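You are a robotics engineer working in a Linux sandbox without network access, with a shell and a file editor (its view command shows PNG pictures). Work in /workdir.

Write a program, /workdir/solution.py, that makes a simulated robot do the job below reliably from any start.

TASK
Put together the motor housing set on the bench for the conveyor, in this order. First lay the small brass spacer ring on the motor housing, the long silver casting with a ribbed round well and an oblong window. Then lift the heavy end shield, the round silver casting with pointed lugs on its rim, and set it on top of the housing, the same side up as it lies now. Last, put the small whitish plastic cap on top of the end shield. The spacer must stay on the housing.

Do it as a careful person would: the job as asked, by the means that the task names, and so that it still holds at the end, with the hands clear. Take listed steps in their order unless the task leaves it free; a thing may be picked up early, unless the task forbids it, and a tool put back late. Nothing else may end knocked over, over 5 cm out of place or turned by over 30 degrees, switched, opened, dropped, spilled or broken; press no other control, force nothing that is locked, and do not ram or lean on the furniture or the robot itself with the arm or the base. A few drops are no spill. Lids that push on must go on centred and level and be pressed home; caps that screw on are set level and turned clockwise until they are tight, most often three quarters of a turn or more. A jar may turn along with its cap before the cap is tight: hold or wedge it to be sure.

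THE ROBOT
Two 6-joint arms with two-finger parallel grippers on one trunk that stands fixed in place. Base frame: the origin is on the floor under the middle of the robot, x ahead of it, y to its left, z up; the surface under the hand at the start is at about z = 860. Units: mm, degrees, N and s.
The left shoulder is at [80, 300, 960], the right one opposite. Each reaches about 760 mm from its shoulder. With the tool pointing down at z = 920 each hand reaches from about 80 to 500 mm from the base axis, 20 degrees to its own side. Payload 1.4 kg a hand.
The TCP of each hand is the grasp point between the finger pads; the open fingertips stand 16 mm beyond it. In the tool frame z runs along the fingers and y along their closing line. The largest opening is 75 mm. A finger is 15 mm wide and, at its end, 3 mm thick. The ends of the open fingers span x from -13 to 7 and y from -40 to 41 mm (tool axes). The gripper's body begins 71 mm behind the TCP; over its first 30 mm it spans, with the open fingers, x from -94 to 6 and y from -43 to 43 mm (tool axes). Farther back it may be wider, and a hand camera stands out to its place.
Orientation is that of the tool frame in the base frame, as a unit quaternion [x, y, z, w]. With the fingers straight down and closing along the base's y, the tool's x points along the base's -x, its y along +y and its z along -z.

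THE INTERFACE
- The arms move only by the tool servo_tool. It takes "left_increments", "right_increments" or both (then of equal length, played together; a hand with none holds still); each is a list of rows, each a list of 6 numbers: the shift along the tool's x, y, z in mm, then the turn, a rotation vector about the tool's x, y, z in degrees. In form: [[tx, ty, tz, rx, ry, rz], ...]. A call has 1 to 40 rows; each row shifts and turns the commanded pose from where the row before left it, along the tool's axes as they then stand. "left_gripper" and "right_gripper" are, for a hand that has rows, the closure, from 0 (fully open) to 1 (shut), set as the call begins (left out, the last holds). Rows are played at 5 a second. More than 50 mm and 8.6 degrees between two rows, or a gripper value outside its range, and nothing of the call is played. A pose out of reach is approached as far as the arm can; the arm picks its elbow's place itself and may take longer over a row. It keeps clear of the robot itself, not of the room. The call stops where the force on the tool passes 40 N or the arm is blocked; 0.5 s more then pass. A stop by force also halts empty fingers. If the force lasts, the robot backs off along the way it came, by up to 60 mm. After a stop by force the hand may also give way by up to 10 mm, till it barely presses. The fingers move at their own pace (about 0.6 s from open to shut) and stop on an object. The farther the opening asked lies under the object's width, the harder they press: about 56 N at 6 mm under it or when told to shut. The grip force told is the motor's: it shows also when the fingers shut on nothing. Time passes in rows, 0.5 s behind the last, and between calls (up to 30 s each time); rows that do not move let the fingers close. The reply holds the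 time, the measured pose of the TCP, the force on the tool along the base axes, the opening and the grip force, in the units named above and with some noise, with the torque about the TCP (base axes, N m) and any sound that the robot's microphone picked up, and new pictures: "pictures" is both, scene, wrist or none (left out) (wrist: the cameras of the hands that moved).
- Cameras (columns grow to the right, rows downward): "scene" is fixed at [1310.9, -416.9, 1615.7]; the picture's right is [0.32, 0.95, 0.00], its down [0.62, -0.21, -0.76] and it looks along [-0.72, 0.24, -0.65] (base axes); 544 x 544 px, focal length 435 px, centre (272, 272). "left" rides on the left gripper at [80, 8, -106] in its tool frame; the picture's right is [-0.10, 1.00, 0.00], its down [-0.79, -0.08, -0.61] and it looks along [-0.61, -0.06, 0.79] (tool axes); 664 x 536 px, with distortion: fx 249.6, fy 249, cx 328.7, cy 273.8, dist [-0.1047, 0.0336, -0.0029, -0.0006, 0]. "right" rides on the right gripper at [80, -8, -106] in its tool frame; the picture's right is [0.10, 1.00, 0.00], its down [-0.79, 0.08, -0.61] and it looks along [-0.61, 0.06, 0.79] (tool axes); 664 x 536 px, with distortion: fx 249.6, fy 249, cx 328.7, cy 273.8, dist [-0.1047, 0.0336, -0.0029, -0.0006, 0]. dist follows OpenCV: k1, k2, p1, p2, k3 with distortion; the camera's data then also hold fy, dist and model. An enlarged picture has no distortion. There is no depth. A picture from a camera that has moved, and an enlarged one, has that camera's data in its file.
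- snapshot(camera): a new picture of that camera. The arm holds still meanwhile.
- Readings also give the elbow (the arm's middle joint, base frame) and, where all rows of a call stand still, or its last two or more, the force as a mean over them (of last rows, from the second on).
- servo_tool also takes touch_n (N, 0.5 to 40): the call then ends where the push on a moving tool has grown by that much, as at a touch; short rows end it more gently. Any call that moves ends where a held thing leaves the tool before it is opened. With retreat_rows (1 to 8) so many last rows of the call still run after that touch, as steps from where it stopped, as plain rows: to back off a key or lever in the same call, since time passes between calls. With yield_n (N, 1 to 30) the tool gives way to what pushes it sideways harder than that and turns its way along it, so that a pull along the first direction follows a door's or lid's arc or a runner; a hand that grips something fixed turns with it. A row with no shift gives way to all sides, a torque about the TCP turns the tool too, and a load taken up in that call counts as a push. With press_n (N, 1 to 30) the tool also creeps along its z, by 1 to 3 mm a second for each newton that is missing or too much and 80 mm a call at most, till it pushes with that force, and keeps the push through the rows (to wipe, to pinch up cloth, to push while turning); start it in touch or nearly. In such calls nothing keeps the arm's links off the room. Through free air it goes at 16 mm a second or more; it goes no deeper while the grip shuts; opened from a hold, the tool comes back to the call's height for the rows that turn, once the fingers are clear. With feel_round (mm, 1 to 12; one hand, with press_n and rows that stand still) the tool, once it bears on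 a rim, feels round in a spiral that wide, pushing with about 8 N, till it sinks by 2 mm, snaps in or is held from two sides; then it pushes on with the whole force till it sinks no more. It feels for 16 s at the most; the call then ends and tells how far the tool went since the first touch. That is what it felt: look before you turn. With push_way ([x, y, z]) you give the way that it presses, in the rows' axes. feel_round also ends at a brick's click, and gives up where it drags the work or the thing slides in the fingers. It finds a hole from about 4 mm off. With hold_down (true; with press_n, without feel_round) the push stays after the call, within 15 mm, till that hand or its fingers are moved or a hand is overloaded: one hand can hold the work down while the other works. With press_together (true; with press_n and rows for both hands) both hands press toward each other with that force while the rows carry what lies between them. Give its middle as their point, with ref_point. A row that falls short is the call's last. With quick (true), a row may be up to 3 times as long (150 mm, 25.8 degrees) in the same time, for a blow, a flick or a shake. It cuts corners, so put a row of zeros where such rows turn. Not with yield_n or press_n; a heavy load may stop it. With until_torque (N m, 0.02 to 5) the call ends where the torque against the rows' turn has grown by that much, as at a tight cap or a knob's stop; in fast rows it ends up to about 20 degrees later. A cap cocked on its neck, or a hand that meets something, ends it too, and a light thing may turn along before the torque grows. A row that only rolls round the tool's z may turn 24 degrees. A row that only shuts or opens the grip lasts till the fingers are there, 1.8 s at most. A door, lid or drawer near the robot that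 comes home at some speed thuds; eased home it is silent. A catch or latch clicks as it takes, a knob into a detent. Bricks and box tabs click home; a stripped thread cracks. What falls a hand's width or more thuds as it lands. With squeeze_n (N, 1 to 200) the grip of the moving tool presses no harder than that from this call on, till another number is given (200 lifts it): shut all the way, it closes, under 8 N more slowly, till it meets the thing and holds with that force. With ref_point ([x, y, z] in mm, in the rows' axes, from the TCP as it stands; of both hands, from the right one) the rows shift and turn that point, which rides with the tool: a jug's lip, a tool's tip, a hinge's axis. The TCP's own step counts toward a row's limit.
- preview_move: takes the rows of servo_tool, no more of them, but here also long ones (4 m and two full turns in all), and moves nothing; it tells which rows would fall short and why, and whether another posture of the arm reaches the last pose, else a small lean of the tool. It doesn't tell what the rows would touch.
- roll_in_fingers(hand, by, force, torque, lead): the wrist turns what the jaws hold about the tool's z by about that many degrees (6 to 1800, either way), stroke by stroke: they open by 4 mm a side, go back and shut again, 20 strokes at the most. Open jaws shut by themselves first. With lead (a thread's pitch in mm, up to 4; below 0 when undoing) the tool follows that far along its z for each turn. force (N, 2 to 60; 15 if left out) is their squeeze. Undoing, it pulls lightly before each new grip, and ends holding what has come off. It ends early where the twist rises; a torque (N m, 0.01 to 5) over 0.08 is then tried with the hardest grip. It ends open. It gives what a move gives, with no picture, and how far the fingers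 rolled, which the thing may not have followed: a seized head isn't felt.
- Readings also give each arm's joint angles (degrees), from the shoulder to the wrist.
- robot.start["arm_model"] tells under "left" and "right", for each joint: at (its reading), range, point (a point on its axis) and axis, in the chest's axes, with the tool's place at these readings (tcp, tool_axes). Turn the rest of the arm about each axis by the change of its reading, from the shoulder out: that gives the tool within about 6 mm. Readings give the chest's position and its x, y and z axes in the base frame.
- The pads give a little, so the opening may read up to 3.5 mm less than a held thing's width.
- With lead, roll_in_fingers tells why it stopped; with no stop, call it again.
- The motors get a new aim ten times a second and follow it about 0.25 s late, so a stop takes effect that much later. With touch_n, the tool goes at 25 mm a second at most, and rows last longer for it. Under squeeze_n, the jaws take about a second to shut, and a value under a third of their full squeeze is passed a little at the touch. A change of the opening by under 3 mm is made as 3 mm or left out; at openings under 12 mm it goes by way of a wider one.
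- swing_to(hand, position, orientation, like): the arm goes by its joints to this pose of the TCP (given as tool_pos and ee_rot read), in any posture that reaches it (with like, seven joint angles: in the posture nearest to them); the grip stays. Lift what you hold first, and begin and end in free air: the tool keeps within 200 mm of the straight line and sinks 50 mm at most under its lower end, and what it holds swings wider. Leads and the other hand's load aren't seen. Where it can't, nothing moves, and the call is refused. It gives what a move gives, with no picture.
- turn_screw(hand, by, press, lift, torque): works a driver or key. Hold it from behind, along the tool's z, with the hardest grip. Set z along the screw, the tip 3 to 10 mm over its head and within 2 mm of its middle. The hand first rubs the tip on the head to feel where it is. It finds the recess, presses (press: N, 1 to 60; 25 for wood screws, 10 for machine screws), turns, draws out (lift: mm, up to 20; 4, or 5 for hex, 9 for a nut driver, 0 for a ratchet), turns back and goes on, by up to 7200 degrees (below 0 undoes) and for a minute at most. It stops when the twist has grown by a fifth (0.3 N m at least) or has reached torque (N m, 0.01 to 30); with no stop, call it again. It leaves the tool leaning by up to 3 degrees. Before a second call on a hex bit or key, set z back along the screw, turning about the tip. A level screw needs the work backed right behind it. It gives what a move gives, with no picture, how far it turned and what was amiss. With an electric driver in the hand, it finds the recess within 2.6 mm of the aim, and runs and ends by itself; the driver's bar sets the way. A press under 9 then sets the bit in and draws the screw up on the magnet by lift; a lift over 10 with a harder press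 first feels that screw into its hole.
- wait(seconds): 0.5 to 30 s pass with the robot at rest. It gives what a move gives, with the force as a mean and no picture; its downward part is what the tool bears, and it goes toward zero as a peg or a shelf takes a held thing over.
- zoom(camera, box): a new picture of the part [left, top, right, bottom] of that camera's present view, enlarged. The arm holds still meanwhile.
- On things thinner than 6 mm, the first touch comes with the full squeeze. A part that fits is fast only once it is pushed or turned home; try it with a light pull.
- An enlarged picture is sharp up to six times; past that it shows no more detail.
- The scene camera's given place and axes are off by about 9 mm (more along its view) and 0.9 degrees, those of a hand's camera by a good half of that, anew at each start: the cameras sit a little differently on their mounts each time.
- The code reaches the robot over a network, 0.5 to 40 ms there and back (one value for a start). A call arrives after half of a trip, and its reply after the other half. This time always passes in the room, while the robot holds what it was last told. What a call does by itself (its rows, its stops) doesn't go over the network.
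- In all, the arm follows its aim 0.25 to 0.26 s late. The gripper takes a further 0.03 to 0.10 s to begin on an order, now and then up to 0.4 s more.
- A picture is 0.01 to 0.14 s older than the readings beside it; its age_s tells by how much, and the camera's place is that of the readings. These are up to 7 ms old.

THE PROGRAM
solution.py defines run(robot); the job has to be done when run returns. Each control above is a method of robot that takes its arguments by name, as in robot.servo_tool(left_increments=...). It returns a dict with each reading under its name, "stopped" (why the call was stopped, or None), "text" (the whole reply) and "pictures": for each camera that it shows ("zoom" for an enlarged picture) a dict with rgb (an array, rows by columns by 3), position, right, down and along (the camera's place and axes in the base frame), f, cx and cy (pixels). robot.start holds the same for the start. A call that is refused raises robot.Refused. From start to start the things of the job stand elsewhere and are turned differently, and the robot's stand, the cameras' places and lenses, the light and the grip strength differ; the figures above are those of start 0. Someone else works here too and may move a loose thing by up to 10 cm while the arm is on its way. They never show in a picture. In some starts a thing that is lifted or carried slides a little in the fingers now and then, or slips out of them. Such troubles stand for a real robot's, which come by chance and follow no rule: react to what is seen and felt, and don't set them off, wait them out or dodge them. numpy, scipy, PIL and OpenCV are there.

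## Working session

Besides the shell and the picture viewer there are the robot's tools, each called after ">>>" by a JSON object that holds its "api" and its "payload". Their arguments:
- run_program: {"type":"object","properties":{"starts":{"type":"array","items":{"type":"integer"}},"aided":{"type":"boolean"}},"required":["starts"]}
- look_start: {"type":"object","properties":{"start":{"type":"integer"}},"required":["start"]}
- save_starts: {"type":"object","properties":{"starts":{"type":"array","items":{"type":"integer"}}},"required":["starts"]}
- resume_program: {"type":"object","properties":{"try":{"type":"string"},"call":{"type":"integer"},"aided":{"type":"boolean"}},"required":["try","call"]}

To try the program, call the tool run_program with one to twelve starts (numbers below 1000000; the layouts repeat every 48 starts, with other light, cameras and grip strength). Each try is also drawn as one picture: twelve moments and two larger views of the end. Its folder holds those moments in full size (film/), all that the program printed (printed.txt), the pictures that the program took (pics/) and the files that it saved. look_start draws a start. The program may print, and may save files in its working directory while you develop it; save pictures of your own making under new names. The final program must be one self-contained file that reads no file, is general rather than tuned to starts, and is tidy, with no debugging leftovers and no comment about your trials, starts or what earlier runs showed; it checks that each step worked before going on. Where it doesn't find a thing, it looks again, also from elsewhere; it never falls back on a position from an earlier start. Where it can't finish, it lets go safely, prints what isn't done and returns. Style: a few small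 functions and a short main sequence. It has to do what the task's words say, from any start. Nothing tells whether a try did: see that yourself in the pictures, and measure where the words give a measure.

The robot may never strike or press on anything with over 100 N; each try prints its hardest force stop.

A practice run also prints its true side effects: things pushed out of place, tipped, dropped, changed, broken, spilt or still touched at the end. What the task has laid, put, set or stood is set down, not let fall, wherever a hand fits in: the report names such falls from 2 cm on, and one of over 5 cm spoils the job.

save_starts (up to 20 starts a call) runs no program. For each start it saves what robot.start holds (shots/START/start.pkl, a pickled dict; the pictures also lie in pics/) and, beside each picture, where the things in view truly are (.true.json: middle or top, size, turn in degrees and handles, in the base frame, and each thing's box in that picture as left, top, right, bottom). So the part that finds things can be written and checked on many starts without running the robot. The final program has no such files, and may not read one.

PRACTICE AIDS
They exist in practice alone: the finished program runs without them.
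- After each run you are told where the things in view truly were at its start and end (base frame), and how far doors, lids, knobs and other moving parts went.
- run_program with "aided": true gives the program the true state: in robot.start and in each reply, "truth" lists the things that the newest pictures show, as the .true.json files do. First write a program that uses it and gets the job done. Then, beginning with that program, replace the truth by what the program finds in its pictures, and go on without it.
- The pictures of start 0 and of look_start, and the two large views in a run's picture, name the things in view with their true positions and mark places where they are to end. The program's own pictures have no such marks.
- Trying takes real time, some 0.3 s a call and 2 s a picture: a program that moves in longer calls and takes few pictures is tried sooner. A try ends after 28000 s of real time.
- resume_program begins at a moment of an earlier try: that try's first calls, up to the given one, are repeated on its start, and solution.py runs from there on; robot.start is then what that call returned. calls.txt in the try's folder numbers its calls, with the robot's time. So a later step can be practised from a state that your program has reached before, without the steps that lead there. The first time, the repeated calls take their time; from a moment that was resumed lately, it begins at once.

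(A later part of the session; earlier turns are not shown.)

```bash
cd /workdir; sed -n 680,1010p dev/main.py; cat dev/dbg.py; cat dev/mk.sh; cat dev/e16.py
```

```text
def pick(cell, hand, part, azimuth, tilt):
    """Take the part up. Gives the planned grasp and how much lower the fingers closed."""
    def grasp_for(pose):
        return holding(part, spot(pose) - UP * part.height, azimuth, tilt)
    hand.fly(backed(grasp_for(cell.known[part]), 150))
    cell.doubted.append(cell.known[part])
    grasp = close_in(hand, part, cell.known[part], grasp_for)
    cell.doubted.pop()
    hand.grip(62)
    hand.go(moved(grasp, -6 * UP), 6)
    if part is CAP:
        hand.grip(41)   # the fingertips get over its flange before the arm can sink
    hand.grip(0, part.squeeze)
    sunk = grasp[2, 3] - hand.pose[2, 3]
    hand.go(moved(grasp, 25 * UP), 8)
    if not hand.holds():
        raise Trouble(f"the {part.name} did not come up with the hand")
    return grasp, sunk


def release(hand, goal, depth):
    """Lower the part onto its support, aiming so much deeper, open the fingers and back off."""
    hand.go(backed(goal, 6), 6)
    hand.go(moved(goal, -UP * depth), 3)
    hand.grip(62)
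    hand.go(backed(hand.pose, 45), 8)
    hand.grip(75)


def set_down(hand, part, goal, depth):
    """Release the part and look at it; if it has tipped in the fingers, pinch it again and draw it onto its foot."""
    release(hand, goal, depth)
    if hand.see(part, frame(p=carried(goal, TIP) + UP * (part.height - part.hold)), 30) is None:
        log('STAND UP')  #DBG
        hand.grip(62)
        hand.go(goal, 6)
        hand.grip(0, part.squeeze)
        if 25 < hand.width < 48:
            hand.go(moved(goal, 22 * np.cross(UP, goal[:3, 1]) - 6 * UP), 3)
            hand.go(moved(goal, 18 * UP), 6)
        release(hand, goal, depth)


def bring(cell, part, base, aim):
    """Take the part to the base's hub, aiming off by so much, or else as far as a spot from which the other hand can.

    Gives where the part should then be."""
    start, end = spot(cell.known[part]) - UP * part.height, spot(cell.known[base])
    plan = plan_carry(cell, part, start, end)
    if plan[0] > 80:
        cost, place = stopover(cell, part, start, end)
        log('stopover', cost, place, 'direct', plan[0])  #DBG
        if cost + 25 < plan[0]:
            base, end, plan = None, place, plan_carry(cell, part, start, place)
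    cost, hand, tilt, pick_azimuth, azimuth = plan
    log('PLAN', part.name, cost, hand.side, tilt, pick_azimuth - hand.bearing(start), azimuth - hand.bearing(end), start, end)  #DBG
    if cost > 230:
        raise Trouble(f"the {part.name} cannot be brought to its place")
    cell.tried.update((hand, part, way) for way in {pick_azimuth, azimuth})
    grasp, sunk = pick(cell, hand, part, pick_azimuth, tilt)
    try:
        if base is None:
            goal = holding(part, end + UP * (carried(grasp, TIP)[2] - part.hold - start[2]), azimuth, tilt)
            carry(cell, hand, backed(goal, 30))
        else:
            carry(cell, hand, backed(holding(part, end, azimuth, tilt), 85))
            goal = close_in(hand, base, cell.known[base], lambda pose: holding(part, spot(pose) + aim, azimuth, tilt))
    except Trouble:
        if hand.holds():
            cell.tried[hand, base] += 1
            carry(cell, hand, backed(grasp, 30))
            set_down(hand, part, grasp, sunk + 5)
        raise
    set_down(hand, part, goal, sunk + (12 if base is None else 7))
    return frame(p=end + UP * part.height)


def put(cell, part, base):
    """Stand the part on the base's hub, and see that it is there."""
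    guesses, aim, tolerance = [cell.known[part]] if part in cell.known else [], np.zeros(3), 12
    for tries_left in range(10, -1, -1):
        cell.spy(base, [cell.known[base]])
        pose = cell.find(part, guesses)
        miss = flat(spot(pose) - spot(cell.known[base]))
        log('OFF', part.name, spot(pose) - spot(cell.known[base]))  #DBG
        tru(cell.robot, 'spacer', 'cap', 'shield', 'housing')  #DBG
        if norm(miss) < tolerance:
            return
        if not tries_left:
            raise Trouble(f"the {part.name} would not stay on the {base.name}")
        if norm(miss) < 30:
            aim, tolerance = -0.6 * miss, tolerance + 3
        try:
            guesses = [bring(cell, part, base, aim), pose]
        except Trouble as trouble:
            print(f"Trying again: {trouble}.")
            cell.let_go()
            guesses = [pose]


# ---------------------------------------------------------------- the shield

GAPS = {0: 127, 56: 138, 112: 127, 182: 129, 238: 132, 293: 127}   # where its rim can be pinched: direction, radius
WEIGHT, FRICTION = 19.6, 0.23
HEEL, GRIP = 148, 128                # radii at which it tips and at which it is pinched
CLIMB = [0, 90, 120], [24, 18, 6]    # how far it is tipped, by the way that its heel has left to go
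LEANING = 19                         # its angle with the heel on the bench and the front on the housing's rim
LIGHT, PRESS = 4, 4                  # the most that a hand bears while it pauses, and that it bears down
LANDINGS = [*product(range(-100, 106, 5), [0]),   # places on the housing's rim: outward direction, offset along it
            *product([-100], [-30, -60, -90, -120]), *product([106], [30, 60, 90, 120])]


def stance_at(gap):
    """A frame on the shield: at the foot of its rim opposite the gap (the heel), with x towards the gap."""
    return frame(rot("z", gap), -HEEL * unit(gap) - SHIELD.height * UP)


def tipped(heel, aim, angle=0):
    """The stance with its heel at a point, facing a direction, and its front raised by an angle."""
    return frame(rot("z", aim) @ rot("y", -angle), heel)


def stepped(stance, legs):
    """Short steps along the legs. Both are: a stance, the hand's share of the weight, the drag."""
    starts = [stance] + [leg[0] for leg in legs]
    return [(T, share, drag) for start, (end, share, drag) in zip(starts, legs) for T in between(start, end, 18, 4)]


def front_lift(cell, stance, gap, end, facing, rested):
    """Tip the shield up on its heel, draw the heel to a point, face a direction and lower the front to an angle."""
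    housing, heel, way = cell.known[HOUSING], flat(spot(stance)) + UP * BENCH, heading(stance[:3, 0])
    aim, length, share = heading(end - heel), norm(end - heel), WEIGHT * HEEL / (HEEL + GRIP)
    swings = abs(wrap(aim - way)), abs(wrap(facing - aim))
    if max(swings) > 60 or min(heel[0], end[0]) < cell.edge + 25:
        return []
    left = [length] + [d for d in CLIMB[0][::-1] if d < length]
    angles = np.interp(left, *CLIMB) if rested else [CLIMB[1][-1]] * len(left)
    legs = [(tipped(end - unit(aim) * d, aim, angle), share + angle / 24, 2.4) for d, angle in zip(left, angles)]
    steps = stepped(stance, [(tipped(heel, way, angles[0]), share, 0), (legs[0][0], share, 0.4), *legs[1:],
                             (tipped(end, facing, angles[-1]), share, 0.4)])
    shields = np.array([stance] + [step[0] for step in steps]) @ inv(stance_at(gap))
    walls = carried(housing, np.vstack([HOUSING.outline[::3] + UP * z for z in (-40, -10, 19)]))
    room, middles = [SHIELD.distance(T, walls).min() for T in shields], spot(shields)
    if min(room[4:]) < min(3, room[0] - 6) or middles[:, 0].min() < min(cell.edge + 70, middles[0, 0] - 10):
        return []
    far_side = unit(heading(spot(housing) - middles[0]) - 90)
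    strays = (middles - middles[0]) @ far_side * np.sign(far_side[0])
    steps += stepped(steps[-1][0], [(tipped(end, facing, rested), share * part, 0) for part in (0.8, 0.6, 0.4, 0)])
    risk = max(strays.max() / 2, -strays.min() / 6) + max(cell.edge + 90 - min(heel[0], end[0]), 0) / 2
    return [(steps, len(steps), risk + sum(swings) / 6)]


def landings(cell, stance, gap):
    """Ways to rest the shield's front on the housing's rim."""
    for outward, along in LANDINGS:
        landing = cell.known[HOUSING] @ frame(rot("z", outward))
        end = flat(carried(landing, [367, along, 0])) + UP * BENCH
        for steps, needed, cost in front_lift(cell, stance, gap, end, heading(-landing[:3, 0]), LEANING):
            yield steps, needed, cost + abs(along) / 10


def shunts(cell, stance, gap):
    """Ways to draw the shield to another place on the bench."""
    for swing, length in product((0, -25, 25), (60, 110, 160)):
        aim = heading(stance[:3, 0]) + swing
        yield from front_lift(cell, stance, gap, flat(spot(stance)) + UP * BENCH + length * unit(aim), aim, 0)


def slide(stance, housing):
    """Steps that bring the level shield over the well, by moving it lengthwise and swinging it on its heel.

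    The hand bears down when it pushes and lifts when it pulls, which keeps the leading edge from digging in."""
    way, ahead = heading(stance[:3, 0]), flat(spot(housing) - spot(stance))
    aim = way + np.degrees(np.arcsin(np.clip(ahead @ unit(way + 90) / HEEL, -0.5, 0.5)))
    share = np.clip((ahead @ unit(way) - HEEL) / 5, -PRESS, PRESS / 2)
    end = tipped(flat(spot(housing)) + UP * RIM - HEEL * unit(aim), aim)
    return stepped(stance, [(end, share, FRICTION * (WEIGHT - share))])


def back_lift(stance, housing):
    """Raise the leaning shield's back until it is level, and bring it in over the well."""
    way, overlap = heading(stance[:3, 0]), (RIM - stance[2, 3]) / stance[2, 0]
    edge, legs = carried(stance, [overlap, 0, 0]), []
    for overhang in np.linspace(HEEL - overlap, -45, 11):
        share = WEIGHT * max(overhang, 0) / (max(overhang, 0) + GRIP) + PRESS * min(overhang, 0) / 45
        legs.append((tipped(edge - (HEEL - overhang) * unit(way), way), share, FRICTION * (WEIGHT - share)))
    steps = stepped(stance, legs)
    return steps + slide(legs[-1][0], housing), len(steps), 0


def stages(cell, shield, gap, shunt):
    """What can be done next with the shield pinched at the gap: steps, how many must be reached, and a cost."""
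    stance, housing = shield @ stance_at(gap), cell.known[HOUSING]
    slope = np.degrees(np.arcsin(stance[2, 0]))
    if lean(shield) > 16.5:
        return [back_lift(stance, housing)] if slope < -0.8 * lean(shield) else []
    if lean(shield) > 9:
        return landings(cell, stance, gap) if slope > 0.8 * lean(shield) else []
    if shield[2, 3] > RIM:
        return [(slide(stance, housing), 1, 0)]
    return (shunts if shunt else landings)(cell, stance, gap)


def pinches(cell, shield, gap, steps):
    """Cost, hand, pinch (in the stance's frame) and number of steps within reach for each way to pinch the gap."""
    for hand, side, tilt in product(cell.hands, (-90, 90), range(24, 53, 4)):
        pinch = tool_at(np.array([HEEL + GAPS[gap], 0, SHIELD.height - 18]), side, tilt)
        way_in = [backed(shield @ stance_at(gap) @ pinch, height) for height in (0, 45, 90)]
        strains = [strain(hand.side, way_in)]
        while strains[-1] < np.inf and len(strains) <= len(steps):
            strains.append(max(strains[-1], strain(hand.side, [steps[len(strains) - 1][0] @ pinch])))
        count = np.isfinite(strains[1:]).sum()
        if count:
            room = crowding({**cell.known, SHIELD: shield}, way_in, SHIELD)
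            cost = strains[count] + tilt / 2 + 8 * (len(steps) - count) + room + 8 * cell.tried[hand, gap]
            yield cost, hand, pinch, count


def plan_shield(cell, shield, shunt=False):
    """Cost, hand, gap, pinch and steps of the best next stage; the cost includes the lifts that must follow."""
    plans = [(np.inf,)]
    for gap in GAPS:
        for steps, needed, effort in stages(cell, shield, gap, shunt):
            options = [option for option in pinches(cell, shield, gap, steps) if option[3] >= needed]
            if options:
                cost, hand, pinch, count = min(options, key=first)
                after = steps[count - 1][0] @ inv(stance_at(gap))
                if cost + effort < min(plans, key=first)[0]:
                    rest = plan_shield(cell, after)[0] if shunt or lean(after) > 9 else 0
                    plans.append((cost + effort + rest, hand, gap, pinch, steps[:count]))
    return min(plans, key=first)


def haul(hand, path, shares, drags):
    """Lead the hand through the poses with the push that each needs.

    An arm that stands still under a heavy share counts as blocked, so the hand pauses only under a light one.
    There it adds whatever push the drag turns out to need."""
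    moves = np.diff(spot(np.array([hand.pose, *path])), axis=0)
    pushes = np.outer(shares, UP) + flat(moves) * (drags / (norm(moves, axis=1) + 0.1))[:, None]
    run, trim = [(hand.pose, push) for push in np.linspace(0, pushes[0], 5)[1:]], np.zeros(3)
    for goal, push, drag in zip(path, pushes, drags):
        run.append((goal, push))
        if push[2] > LIGHT:
            continue
        for _ in range(8):
            one_call = [run[round(i)] for i in np.linspace(0, len(run) - 1, min(len(run), 37))]
            poses, forces = zip(*one_call, run[-1], run[-1])
            if not hand.follow(poses, np.add(forces, trim)) or not hand.holds():
                raise Trouble("the end shield did not follow the hand")
            miss, run = flat(spot(goal) - spot(hand.pose)), run[-1:]
            trim = (trim + 0.1 * miss) * 7 / max(7, norm(trim + 0.1 * miss))
            if not drag or norm(miss) < (3 if goal is path[-1] else 15):
                break
        if drag and norm(miss) > 25:
            raise Trouble("the end shield is stuck")


def move_shield(cell):
    """Pinch the shield's rim and bring it one stage further. Gives where it should then be."""
    shield = cell.known[SHIELD]
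    plan = plan_shield(cell, shield)
    if plan[0] > 90 and shield[2, 3] < RIM and lean(shield) < 9:
        plan = min(plan, plan_shield(cell, shield, shunt=True), key=first)
    if plan[0] == np.inf:
        raise Trouble("the end shield is out of reach")
    _, hand, gap, pinch, steps = plan
    log('PLAN shield', plan[0], hand.side, 'gap', gap, 'tilt', np.degrees(np.arccos(-pinch[2, 2])), 'steps', len(steps), 'end', spot(steps[-1][0] @ inv(stance_at(gap))))  #DBG
    cell.tried[hand, gap] += 1
    stances, shares, drags = zip(*steps)
    stance = shield @ stance_at(gap)
    hand.fly(backed(stance @ pinch, 150))
    hand.go(moved(close_in(hand, SHIELD, shield, lambda pose: pose @ stance_at(gap) @ pinch), -6 * UP), 6)
    hand.grip(0)
    dbg_scene(cell, spot(hand.pose), 110)  #DBG
    if not hand.holds():
        raise Trouble("the fingers missed the end shield's rim")
    offset = spot(hand.pose) - spot(stance @ pinch)
    grasp = inv(stance) @ moved(hand.pose, -offset)
    haul(hand, [moved(T @ grasp, offset) for T in stances], shares, drags)
    tru(cell.robot, 'spacer', 'shield', 'housing')  #DBG
    hand.relax()
    reached = moved(hand.pose, -offset) @ inv(stance_at(gap) @ grasp)
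    cell.let_go()
    cell.tried.clear()
    return reached


def mount_shield(cell):
    """Bring the shield onto the housing, and see that it lies level over the well."""
    guesses, tolerance = [cell.known[SHIELD]], 10
    for tries_left in range(16, -1, -1):
        shield = cell.find(SHIELD, guesses)
        if shield[2, 3] < RIM and lean(shield) < 9:
            cell.find(HOUSING, [cell.known[HOUSING]])
        log('OFF shield', spot(shield) - spot(cell.known[HOUSING]), lean(shield))  #DBG
        tru(cell.robot, 'spacer', 'cap', 'shield', 'housing')  #DBG
        if shield[2, 3] > RIM and lean(shield) < 9:
            if norm(flat(spot(shield) - spot(cell.known[HOUSING]))) < tolerance:
                return
            tolerance = min(tolerance + 3, 25)
        if not tries_left:
            raise Trouble("the end shield could not be centred on the housing")
        try:
            guesses = [move_shield(cell), shield]
        except Trouble as trouble:
            print(f"Trying again: {trouble}.")
            cell.let_go()
            guesses = [shield]


def run(robot):
    cell = Cell(robot)
    steps = {"finding the castings": cell.survey,
             "the spacer on the housing": lambda: put(cell, SPACER, HOUSING),
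             "the end shield on the housing": lambda: mount_shield(cell),
             "the cap on the end shield": lambda: put(cell, CAP, SHIELD)}
    try:
        for name in list(steps):
            steps[name]()
            del steps[name]
        print("Done.")
    except (Trouble, robot.Refused) as trouble:
        print(f"Not done: {', '.join(steps)} ({trouble}).")
        cell.let_go()
    cell.park()
import builtins, pickle, re
LOG=open('log.txt','w')
def log(*a,**k): builtins.print(*[round(float(x),2) if isinstance(x,(float,np.floating)) else x for x in a],file=LOG,flush=True)
def print(*a): builtins.print(*a); log('PRINT',*a)
np.set_printoptions(suppress=True,precision=1,linewidth=220,legacy='1.25')
def dbg_move(s,E,tag=''):
    r=s.reply
    log(f"  t={r['time']} {s.side[0]} {tag} goal {E[:3,3]} err {s.pose[:3,3]-E[:3,3]} rot {Rotation.from_matrix(s.pose[:3,:3]@E[:3,:3].T).as_rotvec(degrees=True)} ff {s.force} lag {norm(s.pose[:3,3]-s.command[:3,3]):.0f} dq {joints(s.side,s.command)-joints(s.side,s.pose)} F {r[s.side+'_contact_force']} w {s.width} g {r[s.side+'_grip_force']}", ('STOP '+r["stopped"]) if r["stopped"] else "", *['ODD '+str(v)[:160] for k,v in r.items() if 'reach' in k or 'sound' in k or 'hear' in k])
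NLOC=[0]
def dbg_locate(view,part,guess,pose,score,hub,fits,radius):
    NLOC[0]+=1
    if score<0.55: pickle.dump((view.raw,part.name,guess,radius),open(f'loc{NLOC[0]:03d}.pkl','wb'))
    log(' LOC',NLOC[0],part.name,'from',view.place.round(),'at',spot(pose),'d',spot(pose)-spot(guess),'lean',lean(pose),'yaw',heading(pose[:3,0]),'score',score,'hub',hub,[round(float(f[0]),2) for f in fits])
def thing(r, name):
    for t in r.get("truth",[]):
        if name in t["name"].split()[-1]: return t
def tru(robot, *names):
    if 'truth' not in robot.start: return
    r = robot.snapshot(camera='scene')
    log('   TRUTH', [(n, t['centre'], t['yaw'], t['tilt']) for n in names for t in [thing(r, n)] if t]); return r
def dbg_scene(cell,P,half):
    if 'truth' in cell.robot.start: cell.robot.zoom(camera='scene',box=cell.scene.box(P-cell.correction,half))
#!/bin/bash
cd /workdir
if [ "$1" = final ]; then grep -v '#DBG' dev/main.py > solution.py; else cat dev/main.py dev/dbg.py $1 > solution.py; fi
python3 -c "import ast;ast.parse(open('solution.py').read())"; wc -l solution.py
SET={'116':([-24.2,-1.3,-6.6],[637.2,33.7],-178.6,[573.6,-211.5]),'79':([-0.2,10.2,-16.2],[589.1,-84.7],-175,[564,-341])}
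def resumed(robot):
    robot.start['pictures']={c: robot.snapshot(camera=c)['pictures'][c] for c in ('scene','left','right')}
    cell=Cell(robot); cell.edge=290
    return cell
def run(robot):
    corr,h,yaw,s=SET[KEY]
    cell=resumed(robot); cell.correction=np.array(corr); cell.known[HOUSING]=frame(rot('z',yaw),[*h,919])
    cell.known[SHIELD]=frame(rot('z',heading(np.subtract(h,s)))@rot('y',-19),[*s,953])
    cell.find(SHIELD,[cell.known[SHIELD]])
    mount_shield(cell); cell.park()
```

```bash
cd /workdir; ls runs | tail -5; cut -c1-260 runs/051_*/log.txt | head -80
```

```text
050_start234
050_start42
050_start87
050_start90
051_start116
 LOC 1 end shield from [ 720. -629. 1876.] at [ 571.9 -207.   943.1] d [-1.7  4.5 -9.9] lean 18.68 yaw -167.85 score 0.7 hub 0.86 [0.86, 0.18, 0.16, 0.19, 0.25, 0.86, 0.18]
 LOC 2 end shield from [ 720. -629. 1876.] at [ 572.  -206.9  942.6] d [ -1.5   4.6 -10.2] lean 18.44 yaw -167.65 score 0.69 hub 0.87 [0.85, 0.22, 0.15, 0.21, 0.14, 0.85, 0.22]
OFF shield [ -63.7 -244.9   33.3] 18.44
   TRUTH [('spacer', [639.0, 33.0, 923.0], -131.0, 0), ('cap', [599.0, 230.0, 870.0], -124.0, 0), ('shield', [585.0, -217.0, 931.0], -167.0, 17), ('housing', [687.0, 29.0, 899.0], -178.0, 0)]
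PLAN shield 28.59 right gap 56 tilt 52.0 steps 21 end [637.2  33.7 986. ]
  t=151.3 r  goal [ 427.9 -297.  1056.2] err [-3.5 -0.9 -2.9] rot [-0.3  0.5  0.4] ff [0. 0. 0.] lag 5 dq [ 0.2  1.1 -0.2 -0.7 -0.7  0.8] F [0.3, 0.1, 1.9] w 74.9 g 0.0 
  t=152.7 r  goal [ 468.6 -311.7  991.2] err [-0.8  0.3 -1.1] rot [0.  0.3 0. ] ff [0. 0. 0.] lag 5 dq [-0.1  0.9  0.1 -0.9  0.1  0.1] F [-0.5, 0.4, 1.6] w 74.9 g 0.0 
mount right [ 7.8  9.2 -2.1] 0.91
 LOC 3 end shield from [ 338. -262.  985.] at [ 579.3 -218.7  980.1] d [ 5.7 -7.5 27.8] lean 19.86 yaw -165.87 score 0.49 hub 0.64 [0.59, 0.26, 0.23, 0.28, 0.15, 0.59, 0.26]
CLOSE end shield 85 play [-0.4  2.2 -1.8] shift [  8.1 -11.1  22.7] corr [-3.1 -2.5 -2.3]
  t=156.9 r  goal [ 504.6 -334.   968.9] err [-1.4 -0.4 -0.9] rot [ 0.3 -0.1 -0.1] ff [0. 0. 0.] lag 7 dq [ 0.1  1.1 -1.2 -0.4 -0.2 -0.1] F [-7.3, 1.7, -1.4] w 74.9 g 0.1 
 LOC 4 end shield from [ 372. -288.  957.] at [ 575.9 -221.1  978.1] d [-3.4 -2.3 -2. ] lean 19.47 yaw -166.58 score 0.44 hub 0.6 [0.51, 0.51, 0.12, 0.19, 0.51, 0.51, 0.51]
CLOSE end shield 40 play [-0.2  1.9 -1. ] shift [-3.5 -0.   0.3] corr [-1.4 -0.5 -0.8]
  t=159.5 r  goal [ 508.8 -336.1  957.2] err [-0.7  0.5 -0.5] rot [0.  0.1 0.1] ff [0. 0. 0.] lag 7 dq [ 0.4  1.1 -1.1 -0.5 -0.8 -0. ] F [-3.6, 0.1, 1.3] w 74.9 g 0.1 
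  t=161.5 r  goal [ 526.4 -341.9  923.2] err [ 3.2 -1.1  4.7] rot [-0.2 -1.2 -0.3] ff [0. 0. 0.] lag 5 dq [ 0.   1.2 -1.1  0.5  0.1 -0.1] F [-3.7, 0.3, 1.3] w 74.9 g 0.1 
  t=163.8 r grip goal [ 530.  -342.5  928.1] err [0. 0. 0.] rot [0. 0. 0.] ff [0. 0. 0.] lag 5 dq [ 0.1  1.1 -0.9  0.3 -0.1 -0.5] F [-4.2, 2.1, 1.3] w 55.1 g 52.4 
  t=167.6 r  goal [ 556.7 -273.2 1005.3] err [-0.9  7.6 -7.3] rot [1.9 0.3 0.2] ff [1.3 3.5 3.4] lag 48 dq [ 1.2 -0.2 -3.3 -4.4  1.2 -0.1] F [-4.8, -4.7, -6.9] w 54.7 g 51.3 
  t=169.0 r  goal [ 561.6 -259.6 1005.3] err [-3.2  5.5 -8.5] rot [ 2.   0.9 -0.2] ff [1.5 3.1 1.8] lag 39 dq [ 1.3  0.4 -2.8 -4.   1.1 -0.5] F [-8.5, -6.1, -5.8] w 54.7 g 51.4 
  t=170.3 r  goal [ 566.5 -246.1 1005.3] err [-3.7  1.7 -9.1] rot [ 1.8  1.  -0.6] ff [ 1.9  2.9 -0. ] lag 32 dq [ 1.6  1.1 -2.7 -2.8  1.3 -0.3] F [-5.1, -6.0, -3.8] w 54.7 g 51.5 
  t=171.7 r  goal [ 571.4 -232.5 1005.3] err [-1.1  2.4 -9. ] rot [ 1.7  0.9 -0.5] ff [ 2.3  2.7 -0. ] lag 31 dq [ 1.5  0.6 -2.1 -3.2  1.  -0.2] F [-5.4, -6.0, -3.6] w 54.7 g 51.4 
  t=173.0 r  goal [ 576.3 -218.9 1005.3] err [-2.8 -3.  -9.4] rot [ 1.6  1.  -1. ] ff [ 2.4  2.5 -0. ] lag 35 dq [ 1.8  1.2 -2.8 -3.2  0.8 -0.2] F [-8.4, -6.8, -3.6] w 54.7 g 51.0 
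  t=174.4 r  goal [ 581.2 -205.4 1005.3] err [-1.2 -2.4 -9.2] rot [ 1.5  0.7 -1.1] ff [ 2.7  2.8 -0. ] lag 36 dq [ 1.8  0.9 -2.7 -3.5  1.3 -0.2] F [-7.4, -6.9, -3.2] w 54.7 g 50.8 
  t=175.7 r  goal [ 579.1 -187.3 1005.3] err [ -2.4  -2.9 -10.4] rot [ 1.6  0.9 -1.7] ff [ 0.8  3.3 -0. ] lag 34 dq [ 2.1  0.9 -2.5 -2.2  2.1 -0.9] F [-4.8, -7.2, -3.0] w 54.7 g 51.3 
  t=177.1 r  goal [ 577.2 -169.  1005.3] err [ -1.9  -2.2 -11. ] rot [ 1.8  1.  -1.7] ff [ 1.1  3.6 -0. ] lag 36 dq [ 2.1  0.8 -2.3 -2.9  2.1 -1. ] F [-7.2, -7.6, -4.7] w 54.7 g 50.5 
  t=178.4 r  goal [ 575.3 -150.6 1005.3] err [ -1.8  -2.9 -11.7] rot [ 1.8  0.6 -1.7] ff [ 1.3  3.8 -0. ] lag 39 dq [ 2.2  1.1 -3.2 -2.6  2.1 -0.8] F [-5.9, -9.2, -4.0] w 54.7 g 51.1 
  t=179.8 r  goal [ 573.5 -131.9 1005.3] err [ -0.7   6.2 -11.8] rot [ 1.9  0.  -0.5] ff [ 1.5  4.1 -0. ] lag 33 dq [ 1.5  0.9 -3.4 -2.   2.2 -0.2] F [-5.1, -7.6, -4.0] w 54.7 g 50.6 
  t=181.1 r  goal [ 571.8 -113.  1005.3] err [ -1.9  -0.1 -12.5] rot [ 1.9  0.5 -1.1] ff [ 1.6  3.5 -0. ] lag 35 dq [ 1.8  1.3 -3.9 -2.5  1.3 -0.7] F [-6.0, -9.0, -3.6] w 54.7 g 50.2 
  t=182.5 r  goal [ 570.2  -93.9 1005.3] err [ -0.4  -0.8 -13.2] rot [ 1.7  0.4 -1.3] ff [ 1.8  3.5 -0. ] lag 36 dq [ 1.8  1.3 -4.  -2.5  1.3 -0.6] F [-5.6, -9.4, -4.4] w 54.7 g 50.5 
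   TRUTH [('spacer', [639.0, 33.0, 923.0], -131.0, 0), ('shield', [637.0, 8.0, 962.0], -171.0, 0), ('housing', [687.0, 29.0, 899.0], -178.0, 0)]
  t=184.6 r  goal [569.8 -94.7 992.1] err [ 0.2 -1.6 -0.6] rot [-0.2 -0.5 -0.3] ff [0. 0. 0.] lag 6 dq [ 0.4  1.5 -2.3  1.2 -0.2  0.5] F [5.1, 2.9, 4.7] w 54.7 g 50.2 
  t=186.8 r  goal [570.  -96.3 991.5] err [-0.1  0.  -0.2] rot [0. 0. 0.] ff [0. 0. 0.] lag 5 dq [ 0.4  1.1 -1.2  0.2 -0.7  0.5] F [2.6, 0.1, 3.3] w 54.7 g 50.4 
  t=189.1 r grip goal [569.  -95.  991.3] err [0. 0. 0.] rot [0. 0. 0.] ff [0. 0. 0.] lag 4 dq [ 0.1  1.  -1.3  0.3 -0.   0.6] F [2.7, 1.3, 0.7] w 74.9 g 0.1 
  t=191.1 r  goal [ 541.7  -79.4 1036.3] err [-1.   1.8 -5.6] rot [-0.1 -0.1  0.2] ff [0. 0. 0.] lag 11 dq [ 0.2  0.8 -3.4  1.9 -0.6  0.5] F [1.2, -0.1, -0.9] w 74.9 g 0.1 
  t=192.0 r  goal [ 522.9  -67.5 1060. ] err [-2.   1.7  2.5] rot [ 0.4 -0.6  0.4] ff [0. 0. 0.] lag 6 dq [ 0.1  2.5 -3.3  1.8 -0.7  0.7] F [-5.9, -8.3, -6.1] w 74.9 g 0.0 
  t=197.5 r  goal [ 295.1 -300.  1166.8] err [-0.7 -1.4  3.8] rot [-0.1 -0.3  0.3] ff [0. 0. 0.] lag 3 dq [ 0.6 -0.4 -0.1 -0.4 -0.6  0.7] F [2.7, 1.6, 4.3] w 74.9 g 0.0 
 LOC 5 end shield from [ 720. -629. 1876.] at [627.2  25.2 975.3] d [-13.1  -3.8  -0.1] lean 1.0 yaw -171.26 score 0.79 hub 0.91 [0.86, 0.22, 0.19, 0.22, 0.15, 0.86, 0.19]
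OFF shield [ -8.9 -16.3  67. ] 1.0
   TRUTH [('spacer', [639.0, 33.0, 923.0], -131.0, 0), ('cap', [599.0, 230.0, 870.0], -124.0, 0), ('shield', [637.0, 9.0, 962.0], -171.0, 0), ('housing', [687.0, 29.0, 899.0], -178.0, 0)]
PLAN shield 36.53 right gap 56 tilt 52.0 steps 2 end [637.2  33.7 986. ]
  t=204.9 r  goal [ 462.2  -63.4 1125.3] err [ 5.9 12.2  2.9] rot [ 2.7 -3.2  0.2] ff [0. 0. 0.] lag 4 dq [ 0.   4.3 -7.6  4.  -0.5  0.4] F [-6.7, -7.9, -7.2] w 74.9 g 0.1 
RESYNC
  t=206.3 r  goal [ 508.1  -78.4 1066.9] err [-0.2 -1.3 -0.6] rot [-0.1  0.2 -0.2] ff [0. 0. 0.] lag 2 dq [-0.1 -0.   0.5 -0.7  0.4 -0.4] F [1.5, 4.0, 2.8] w 74.9 g 0.2 
 LOC 6 end shield from [ 383.  -19. 1063.] at [ 634.2   23.6 1004. ] d [ 5.9  6.2 18. ] lean 4.71 yaw -176.1 score 0.48 hub 0.69 [0.61, 0.27, 0.22, 0.27, 0.26, 0.61, 0.27]
CLOSE end shield 85 play [-4.2  0.9  4.7] shift [-4.  11.3  8.3] corr [-0.3 -1.4  0. ]
  t=209.4 r  goal [ 533.8  -78.6 1030.2] err [ 0.2 -1.  -1.2] rot [-0.4 -0.  -0. ] ff [0. 0. 0.] lag 6 dq [-0.1  0.6  0.  -0.2  0.6  0.4] F [2.3, 2.1, 3.6] w 74.9 g 0.0 
 LOC 7 end shield from [ 414.   -9. 1028.] at [ 634.6   20.2 1003.6] d [ 0.4 -3.4 -0.5] lean 4.56 yaw -172.32 score 0.4 hub 0.57 [0.47, 0.1, 0.16, 0.24, 0.12, 0.47, 0.1]
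CLOSE end shield 40 play [-3.9  1.1  0.9] shift [ 8.1 -8.9  0.5] corr [-0.4 -2.1  0.7]
  t=212.3 r  goal [ 548.5  -92.8 1018.7] err [ 0.2 -0.2 -0.6] rot [-0.1 -0.2 -0.1] ff [0. 0. 0.] lag 5 dq [-0.2 -0.6 -0.1 -0.1  0.8 -0.2] F [6.8, 7.2, 2.8] w 74.9 g 0.1 
  t=214.2 r  goal [ 566.  -101.4  984.7] err [0.4 0.9 5.6] rot [ 0.5 -0.6 -0. ] ff [0. 0. 0.] lag 12 dq [-0.2  1.   0.4 -0.3  0.6 -0.4] F [-1.9, 0.0, 1.2] w 74.9 g 0.2 
  t=216.6 r grip goal [567.3 -99.3 990.6] err [0. 0. 0.] rot [0. 0. 0.] ff [0. 0. 0.] lag 12 dq [-0.2  0.9  0.7 -0.3  0.3 -0.5] F [-6.2, -3.9, -0.8] w 54.3 g 53.2 
  t=218.6 r  goal [571.9 -91.3 991.4] err [-2.5  0.9  0. ] rot [0.4 0.5 0. ] ff [ 2.2  3.9 -0. ] lag 34 dq [ 1.3  1.  -1.3 -4.9  3.1  1.2] F [-9.0, -8.7, -1.1] w 54.3 g 52.2 
  t=219.9 r  goal [576.6 -83.3 992.1] err [-1.9 -1.8 -0.4] rot [ 0.4  0.7 -0.3] ff [ 2.5  3.8 -0. ] lag 35 dq [ 1.5  0.9 -1.2 -5.4  2.4  1.2] F [-8.1, -9.0, -2.2] w 54.3 g 52.1 
   TRUTH [('spacer', [639.0, 33.0, 923.0], -131.0, 0), ('shield', [644.0, 17.0, 962.0], -171.0, 0), ('housing', [687.0, 29.0, 899.0], -178.0, 0)]
  t=222.1 r  goal [574.7 -85.1 991.7] err [ 0.1 -1.9  0.1] rot [-0.1  0.3 -0.3] ff [0. 0. 0.] lag 5 dq [ 0.4  0.3 -0.  -0.4  0.1  0.1] F [3.0, 1.9, 1.4] w 54.3 g 52.0 
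  t=224.2 r  goal [574.8 -87.  991.8] err [-0.1 -0.1 -0.2] rot [0. 0. 0.] ff [0. 0. 0.] lag 4 dq [ 0.2  0.7 -0.9  0.6  0.   0.3] F [-1.7, -1.0, -0.1] w 54.3 g 51.7 
  t=226.6 r grip goal [574.7 -86.9 991.7] err [0. 0. 0.] rot [0. 0. 0.] ff [0. 0. 0.] lag 3 dq [ 0.2  0.5 -0.5  0.3  0.2  0.1] F [0.5, 0.6, 0.8] w 74.9 g 0.0 
  t=228.6 r  goal [ 546.7  -72.7 1036.7] err [-0.3  0.3  0.4] rot [0.3 0.  0.1] ff [0. 0. 0.] lag 7 dq [ 0.3 -0.1 -1.1  0.8 -0.3  0.3] F [-3.7, -4.4, -4.4] w 74.9 g 0.0 
  t=229.5 r  goal [ 532.2  -65.2 1060. ] err [-0.4  1.   3.8] rot [ 0.6 -0.4  0.1] ff [0. 0. 0.] lag 6 dq [ 0.2  1.  -0.7  0.7 -0.2  0.1] F [-0.3, -1.7, -0.5] w 74.9 g 0.2 
  t=235.3 r  goal [ 295.1 -300.  1166.8] err [-2.   0.6  4.4] rot [ 0.2 -0.5  0.2] ff [0. 0. 0.] lag 2 dq [-0.1 -0.5  0.2 -0.1  0.4 -0.2] F [1.6, 1.2, 2.6] w 74.9 g 0.0 
 LOC 8 end shield from [ 720. -629. 1876.] at [634.4  33.8 975.6] d [-2.5  4.6 -9.5] lean 0.91 yaw -170.86 score 0.79 hub 0.91 [0.88, 0.18, 0.22, 0.22, 0.18, 0.88, 0.19]
OFF shield [-1.8 -7.6 67. ] 0.91
   TRUTH [('spacer', [639.0, 33.0, 923.0], -131.0, 0), ('cap', [599.0, 230.0, 870.0], -124.0, 0), ('shield', [644.0, 17.0, 962.0], -171.0, 0), ('housing', [687.0, 29.0, 899.0], -178.0, 0)]
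```

```bash
cd /workdir; grep -n "PLAN shield\|TRUTH\|PRINT\|OFF" runs/050_start116/log.txt | cut -c1-260 | head -60; cat dev/g3.py
```

```text
25:OFF spacer [-140.9  352.1  -47. ]
26:   TRUTH [('spacer', [500.0, 385.0, 866.0], -103.0, 0), ('cap', [599.0, 230.0, 870.0], -124.0, 0), ('shield', [563.0, -404.0, 884.0], -180.0, 0), ('housing', [687.0, 29.0, 899.0], -178.0, 0)]
34:PRINT Trying again: the spacer is not where it was.
40:OFF spacer [-226.4  337.3  -47. ]
41:   TRUTH [('spacer', [413.0, 371.0, 866.0], -102.0, 0), ('cap', [599.0, 230.0, 870.0], -124.0, 0), ('shield', [563.0, -404.0, 884.0], -180.0, 0), ('housing', [687.0, 29.0, 899.0], -178.0, 0)]
83:OFF spacer [-5.   2.6 12. ]
84:   TRUTH [('spacer', [639.0, 33.0, 923.0], -131.0, 0), ('cap', [599.0, 230.0, 870.0], -124.0, 0), ('shield', [563.0, -404.0, 884.0], -180.0, 0), ('housing', [687.0, 29.0, 899.0], -178.0, 0)]
87:OFF shield [ -80.5 -424.   -11. ] 1.86
88:   TRUTH [('spacer', [639.0, 33.0, 923.0], -131.0, 0), ('cap', [599.0, 230.0, 870.0], -124.0, 0), ('shield', [563.0, -404.0, 884.0], -180.0, 0), ('housing', [687.0, 29.0, 899.0], -178.0, 0)]
89:PLAN shield 57.84 right gap 238 tilt 48.0 steps 25 end [ 580.  -202.2  953.6]
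104:   TRUTH [('spacer', [639.0, 33.0, 923.0], -131.0, 0), ('shield', [585.0, -217.0, 931.0], -167.0, 17), ('housing', [687.0, 29.0, 899.0], -178.0, 0)]
111:OFF shield [ -63.6 -245.2   33.7] 18.62
112:   TRUTH [('spacer', [639.0, 33.0, 923.0], -131.0, 0), ('cap', [599.0, 230.0, 870.0], -124.0, 0), ('shield', [585.0, -217.0, 931.0], -167.0, 17), ('housing', [687.0, 29.0, 899.0], -178.0, 0)]
113:PLAN shield 28.61 right gap 56 tilt 52.0 steps 21 end [637.2  33.7 986. ]
147:   TRUTH [('spacer', [656.0, 65.0, 923.0], -134.0, 0), ('shield', [627.0, -9.0, 966.0], -170.0, 2), ('housing', [705.0, 60.0, 899.0], 179.0, 0)]
154:OFF shield [-19.2 -34.4  67. ] 1.08
155:   TRUTH [('spacer', [656.0, 66.0, 923.0], -134.0, 0), ('shield', [626.0, -10.0, 962.0], -170.0, 0), ('housing', [705.0, 60.0, 899.0], 179.0, 0)]
156:PLAN shield 30.87 right gap 56 tilt 52.0 steps 3 end [637.2  33.7 986. ]
173:   TRUTH [('spacer', [656.0, 66.0, 923.0], -134.0, 0), ('shield', [644.0, 16.0, 962.0], -168.0, 0), ('housing', [705.0, 60.0, 899.0], 179.0, 0)]
181:OFF shield [-1.6 -9.2 67. ] 0.99
182:   TRUTH [('spacer', [656.0, 66.0, 923.0], -134.0, 0), ('shield', [644.0, 16.0, 962.0], -168.0, 0), ('housing', [705.0, 60.0, 899.0], 179.0, 0)]
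206:OFF cap [ -36.8  202.7 -106. ]
207:   TRUTH [('cap', [599.0, 230.0, 870.0], -124.0, 0), ('shield', [644.0, 16.0, 962.0], -168.0, 0), ('housing', [705.0, 60.0, 899.0], 179.0, 0)]
248:OFF cap [ 0.4 -0.3 20. ]
249:   TRUTH [('cap', [644.0, 20.0, 996.0], -144.0, 0), ('shield', [644.0, 16.0, 962.0], -168.0, 0), ('housing', [705.0, 60.0, 899.0], 179.0, 0)]
250:PRINT Done.
import glob,re,ast,sys,numpy as np
vec=lambda s:np.array(s.split(),float)
rows=[]
for d in sorted(sum((glob.glob(f'/workdir/runs/{r}_start*') for r in sys.argv[1:]),[])):
    try: L=open(d+'/log.txt').read().split('\n')
    except: continue
    H=[];S=[]
    ez=[];eh=[];ff=[];on=False
    for l in L:
        if l.startswith('   TRUTH'):
            for name,c,yaw,tilt in ast.literal_eval(l[9:]):
                if name=='housing': H.append((np.array(c),yaw))
                if name=='shield': S.append((np.array(c),yaw,tilt))
        if l.startswith('PLAN shield'): on='986.' in l
        if l.startswith('PLAN cap'): on=False
        m=re.search(r'goal \[(.*?)\] err \[(.*?)\].*ff \[(.*?)\]',l)
        if on and m and 'grip' not in l:
            f=vec(m[3])
            if np.hypot(*f[:2])>1: e=vec(m[2]); ez.append(e[2]); eh.append(np.hypot(*e[:2])); ff.append(np.hypot(*f[:2]))
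    if H and ez:
        y=np.radians(H[-1][1]); well=H[-1][0][:2]+43*np.array([np.cos(y),np.sin(y)]); y=np.radians(S[-1][1]); c=S[-1][0][:2]+np.array([[np.cos(y),-np.sin(y)],[np.sin(y),np.cos(y)]])@[3,-3]
        rows.append((np.linalg.norm(H[-1][0]-H[0][0]),d[-12:],np.linalg.norm(c-well),np.median(ez),min(ez),max(ez),max(eh),max(ff),len(ez)))
for r in sorted(rows)[::-1][:14]: print('housing %.0f %s final off %.0f  ez med %.0f (%.0f..%.0f) eh %.0f ff %.1f n %d'%r)
a=np.array([r[2:] for r in rows]); print(len(rows),'mean',a.mean(0).round(1),'sd',a.std(0).round(1)); print(np.sort(a[:,0]).round()[-12:]); print(np.percentile(a[:,1],[0,10,25,50,75,90,100]))
```

```bash
cd /workdir; (cat dev/e16.py; echo "KEY='116'; PRESS=4") > dev/e.tmp; dev/mk.sh dev/e.tmp; sed -n 113,147p runs/050_start116/log.txt | cut -c1-220
```

```text
1040 solution.py
PLAN shield 28.61 right gap 56 tilt 52.0 steps 21 end [637.2  33.7 986. ]
  t=150.4 r  goal [ 428.1 -297.1 1056.2] err [ 1.3 -2.  -1.4] rot [-0.3  0.5 -0.2] ff [0. 0. 0.] lag 5 dq [-0.1  0.2  0.7 -0.7 -0.1  0.4] F [0.7, 0.3, 2.7] w 74.9 g 0.0 
  t=151.8 r  goal [ 468.7 -311.7  991.2] err [0.6 1.3 0. ] rot [-0.2 -0.   0.1] ff [0. 0. 0.] lag 6 dq [-0.5  0.4  0.6 -0.5  0.7 -0.1] F [-0.5, 1.1, 3.5] w 74.9 g 0.0 
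 LOC 34 end shield from [ 339. -260.  985.] at [ 578.4 -218.1  980. ] d [ 4.8 -6.7 27.3] lean 19.92 yaw -165.7 score 0.51 hub 0.67 [0.61, 0.18, 0.24, 0.15, 0.31, 0.61, 0.31]
CLOSE end shield 85 play [-0.2  2.4 -1.9] shift [  7.3 -10.4  22.3] corr [-3.4 -2.3 -2.5]
  t=155.1 r  goal [ 503.9 -333.5  968.5] err [-1.3 -0.1 -0.6] rot [ 0.3 -0.   0.2] ff [0. 0. 0.] lag 4 dq [-0.1  0.6 -0.6 -0.3  0.1 -0.2] F [-2.2, 0.8, 0.6] w 74.9 g 0.0 
 LOC 35 end shield from [ 371. -288.  957.] at [ 575.5 -220.5  978.6] d [-2.8 -2.3 -1.5] lean 19.56 yaw -165.95 score 0.43 hub 0.6 [0.51, 0.51, 0.1, 0.16, 0.2, 0.51, 0.51]
CLOSE end shield 40 play [ 0.2  2.3 -1.6] shift [-1.9 -0.7  0.8] corr [-1.7 -0.6 -1.1]
  t=157.9 r  goal [ 509.5 -336.4  957.3] err [0.3 0.  0.9] rot [-0.2 -0.2 -0.2] ff [0. 0. 0.] lag 3 dq [-0.2  0.6 -0.5 -0.1 -0.  -0.2] F [-2.6, 0.2, -0.6] w 74.9 g 0.0 
  t=159.9 r  goal [ 527.2 -342.   923.3] err [ 2.5 -1.3  4.5] rot [ 0.  -1.  -0.1] ff [0. 0. 0.] lag 5 dq [-0.1  0.8 -0.3  0.4  0.3 -0.3] F [-4.1, 1.0, 1.9] w 74.9 g 0.0 
  t=162.2 r grip goal [ 530.2 -344.   928. ] err [0. 0. 0.] rot [0. 0. 0.] ff [0. 0. 0.] lag 5 dq [ 0.   0.6 -0.   0.1  0.1 -0.4] F [-1.7, 1.1, 2.0] w 55.1 g 52.3 
  t=166.0 r  goal [ 556.5 -275.8 1005.2] err [-0.7  8.3 -7. ] rot [2.4 0.7 0.7] ff [1.3 3.5 3.3] lag 43 dq [ 1.2 -0.8 -2.  -4.6  1.  -0.2] F [-5.6, -2.9, -6.1] w 54.7 g 51.7 
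  t=167.3 r  goal [ 561.3 -262.4 1005.2] err [-3.4  2.9 -8.1] rot [2.2 1.2 0. ] ff [1.5 3.  1.6] lag 35 dq [ 1.5  0.  -1.9 -3.9  0.9 -0.3] F [-7.0, -5.6, -4.6] w 54.7 g 51.0 
  t=168.7 r  goal [ 566.1 -249.1 1005.2] err [-2.1  3.9 -8.6] rot [ 2.1  1.2 -0.1] ff [1.9 3.1 0. ] lag 26 dq [ 1.3  0.2 -1.1 -3.1  1.4 -0.3] F [-6.1, -4.8, -3.1] w 54.7 g 51.5 
  t=170.0 r  goal [ 571.  -235.7 1005.2] err [-3.8 -2.2 -8.9] rot [ 1.9  1.7 -0.6] ff [2.1 2.7 0. ] lag 30 dq [ 1.8  0.5 -1.2 -3.9  1.  -0.3] F [-7.5, -7.4, -3.4] w 54.7 g 51.1 
  t=171.4 r  goal [ 575.8 -222.4 1005.2] err [-2.2  0.6 -9. ] rot [ 1.7  1.2 -0.6] ff [2.5 2.9 0. ] lag 30 dq [ 1.4  0.3 -1.3 -3.8  1.7 -0.4] F [-5.7, -6.6, -2.6] w 54.7 g 51.0 
  t=172.7 r  goal [ 580.6 -209.  1005.2] err [-2.  -2.7 -9.2] rot [ 1.7  1.2 -0.9] ff [2.7 2.9 0. ] lag 33 dq [ 1.7  0.4 -1.6 -4.   1.4 -0.3] F [-7.4, -6.7, -2.7] w 54.7 g 51.2 
  t=174.1 r  goal [ 578.6 -190.6 1005.2] err [ -2.1  -2.6 -10.1] rot [ 1.8  1.2 -1.3] ff [0.9 3.4 0. ] lag 31 dq [ 1.9  0.4 -1.5 -2.3  2.2 -0.8] F [-5.2, -8.0, -2.9] w 54.7 g 51.4 
  t=175.4 r  goal [ 576.8 -172.  1005.2] err [ -2.6  -5.2 -10.7] rot [ 2.   1.2 -1.3] ff [1.2 3.6 0. ] lag 36 dq [ 2.3  0.7 -2.2 -2.6  2.  -0.7] F [-8.5, -8.4, -4.3] w 54.7 g 51.6 
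  t=176.8 r  goal [ 575.  -153.1 1005.2] err [ -4.9  -7.3 -10.6] rot [ 1.8  2.4 -1.5] ff [1.5 4.2 0. ] lag 42 dq [ 2.6  0.6 -1.4 -5.3  2.  -0.7] F [-9.0, -10.8, -3.3] w 54.7 g 52.3 
  t=178.1 r  goal [ 573.3 -134.1 1005.2] err [ -8.9 -18.2  -4.9] rot [ 0.3  2.7 -2.1] ff [2.  4.9 0. ] lag 58 dq [ 3.4  1.9 -2.1 -7.5  3.4  0.4] F [-12.8, -15.6, -2.1] w 55.1 g 52.3 
  t=179.3 r  goal [ 573.3 -134.1 1005.2] err [ -8.7 -17.5  -4.6] rot [ 0.3  2.6 -2.1] ff [2.9 6.7 0. ] lag 74 dq [  3.9   1.9  -2.3 -10.1   5.1   0.5] F [-10.5, -15.2, 1.3] w 55.1 g 52.8 
  t=180.4 r  goal [ 573.3 -134.1 1005.2] err [ -8.4 -14.1  -4.6] rot [ 0.4  2.5 -1.7] ff [3.7 8.5 0. ] lag 84 dq [  4.1   1.9  -2.4 -11.7   6.5   1.3] F [-11.5, -16.5, -0.4] w 55.1 g 52.5 
  t=181.6 r  goal [ 573.3 -134.1 1005.2] err [ -7.5 -12.2  -4.4] rot [ 0.5  2.5 -1.6] ff [4.3 9.6 0. ] lag 91 dq [  4.3   1.6  -2.  -13.2   7.5   1.6] F [-12.3, -16.4, 0.4] w 55.1 g 52.0 
  t=182.9 r  goal [ 571.7 -114.8 1005.2] err [ -8.5 -16.6  -2.3] rot [-0.3  2.7 -2.1] ff [4.2 9.8 0. ] lag 94 dq [  4.5   1.7  -1.7 -13.6   7.9   2.2] F [-13.4, -17.2, -1.1] w 55.1 g 51.9 
  t=184.1 r  goal [ 571.7 -114.8 1005.2] err [ -6.5 -12.8  -3. ] rot [ 0.1  2.4 -1.9] ff [ 3.9 10.   0. ] lag 93 dq [  4.4   1.2  -1.1 -14.1   8.1   1.5] F [-3.9, -10.9, 3.7] w 55.1 g 52.2 
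  t=185.4 r  goal [ 570.3  -95.3 1005.2] err [ -7.3 -16.7  -3.8] rot [-0.4  2.2 -2.3] ff [ 3.8 10.1  0. ] lag 95 dq [  4.5   1.8  -2.4 -13.    8.3   2. ] F [-10.5, -17.3, -1.6] w 55.1 g 52.2 
  t=186.6 r  goal [ 570.3  -95.3 1005.2] err [ -6.7 -13.5  -4.6] rot [-0.1  2.2 -2.3] ff [ 3.5 10.3  0. ] lag 95 dq [  4.4   1.3  -1.6 -14.    8.5   1.1] F [-15.1, -21.4, -3.4] w 54.7 g 51.8 
  t=187.7 r  goal [ 570.3  -95.3 1005.2] err [ -6.6 -13.6  -4.5] rot [-0.1  2.1 -2.3] ff [ 3.4 10.4  0. ] lag 95 dq [  4.4   1.4  -1.8 -13.7   8.6   1.2] F [-10.3, -16.5, -0.1] w 54.7 g 51.8 
  t=188.8 r  goal [ 570.3  -95.3 1005.2] err [ -6.6 -13.5  -4.5] rot [-0.1  2.1 -2.3] ff [ 3.3 10.5  0. ] lag 96 dq [  4.5   1.4  -1.8 -13.6   8.7   1.2] F [-10.3, -17.4, -0.4] w 54.7 g 51.7 
  t=190.0 r  goal [ 570.3  -95.3 1005.2] err [ -6.5 -13.4  -4.4] rot [-0.1  2.1 -2.3] ff [ 3.2 10.5  0. ] lag 96 dq [  4.5   1.3  -1.7 -13.6   8.8   1.2] F [-5.2, -13.2, 2.3] w 54.7 g 52.0 
  t=191.2 r  goal [ 570.3  -95.3 1005.2] err [ -6.5 -13.3  -4.4] rot [-0.1  2.1 -2.3] ff [ 3.1 10.6  0. ] lag 96 dq [  4.5   1.3  -1.6 -13.6   8.8   1.2] F [-5.2, -13.8, 3.1] w 54.7 g 51.7 
  t=192.3 r  goal [ 570.3  -95.3 1005.2] err [ -6.6 -13.2  -4.4] rot [-0.1  2.1 -2.3] ff [ 3.  10.6  0. ] lag 96 dq [  4.5   1.3  -1.6 -13.6   8.9   1.1] F [-6.3, -14.0, 3.4] w 54.7 g 51.7 
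  t=193.4 r  goal [ 570.3  -95.3 1005.2] err [ -6.1 -12.1  -4.9] rot [ 0.   2.1 -2.3] ff [ 3.  10.6  0. ] lag 95 dq [  4.5   0.9  -1.1 -13.9   8.8   0.9] F [-5.7, -13.5, 1.2] w 54.7 g 51.7 
   TRUTH [('spacer', [656.0, 65.0, 923.0], -134.0, 0), ('shield', [627.0, -9.0, 966.0], -170.0, 2), ('housing', [705.0, 60.0, 899.0], 179.0, 0)]
```

>>> {"api": "resume_program", "payload": {"try": "050_start116", "call": 115, "aided": true}}

```text
start 116: the program ran to its end; ended at 246 s after 72 calls; force stops 0; side effects: none; picture: runs/052_start116/film.png
truly, at the start (base frame, mm): twelve millimetre brass spacer middle [500.0, 385.0, 866.0], turned -103.0 degrees; motor housing middle [687.0, 29.0, 899.0], turned -178.0 degrees; end shield middle [563.0, -404.0, 884.0], turned -180.0 degrees; blanking cap middle [599.0, 230.0, 870.0], turned -124.0 degrees; kitchen scale middle [690.0, 600.0, 869.0], turned -90.0 degrees
truly, at the end (base frame, mm): twelve millimetre brass spacer middle [639.0, 33.0, 923.0], turned -131.0 degrees; motor housing middle [687.0, 29.0, 899.0], turned -178.0 degrees; end shield middle [643.0, 16.0, 962.0], turned -172.0 degrees; blanking cap middle [599.0, 230.0, 870.0], turned -124.0 degrees
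truly, parts that move: gauge plunger slides from 0 (shut) to 35 (open) mm: -0 at the start, -0 to -0 on the way, -0 at the end
```

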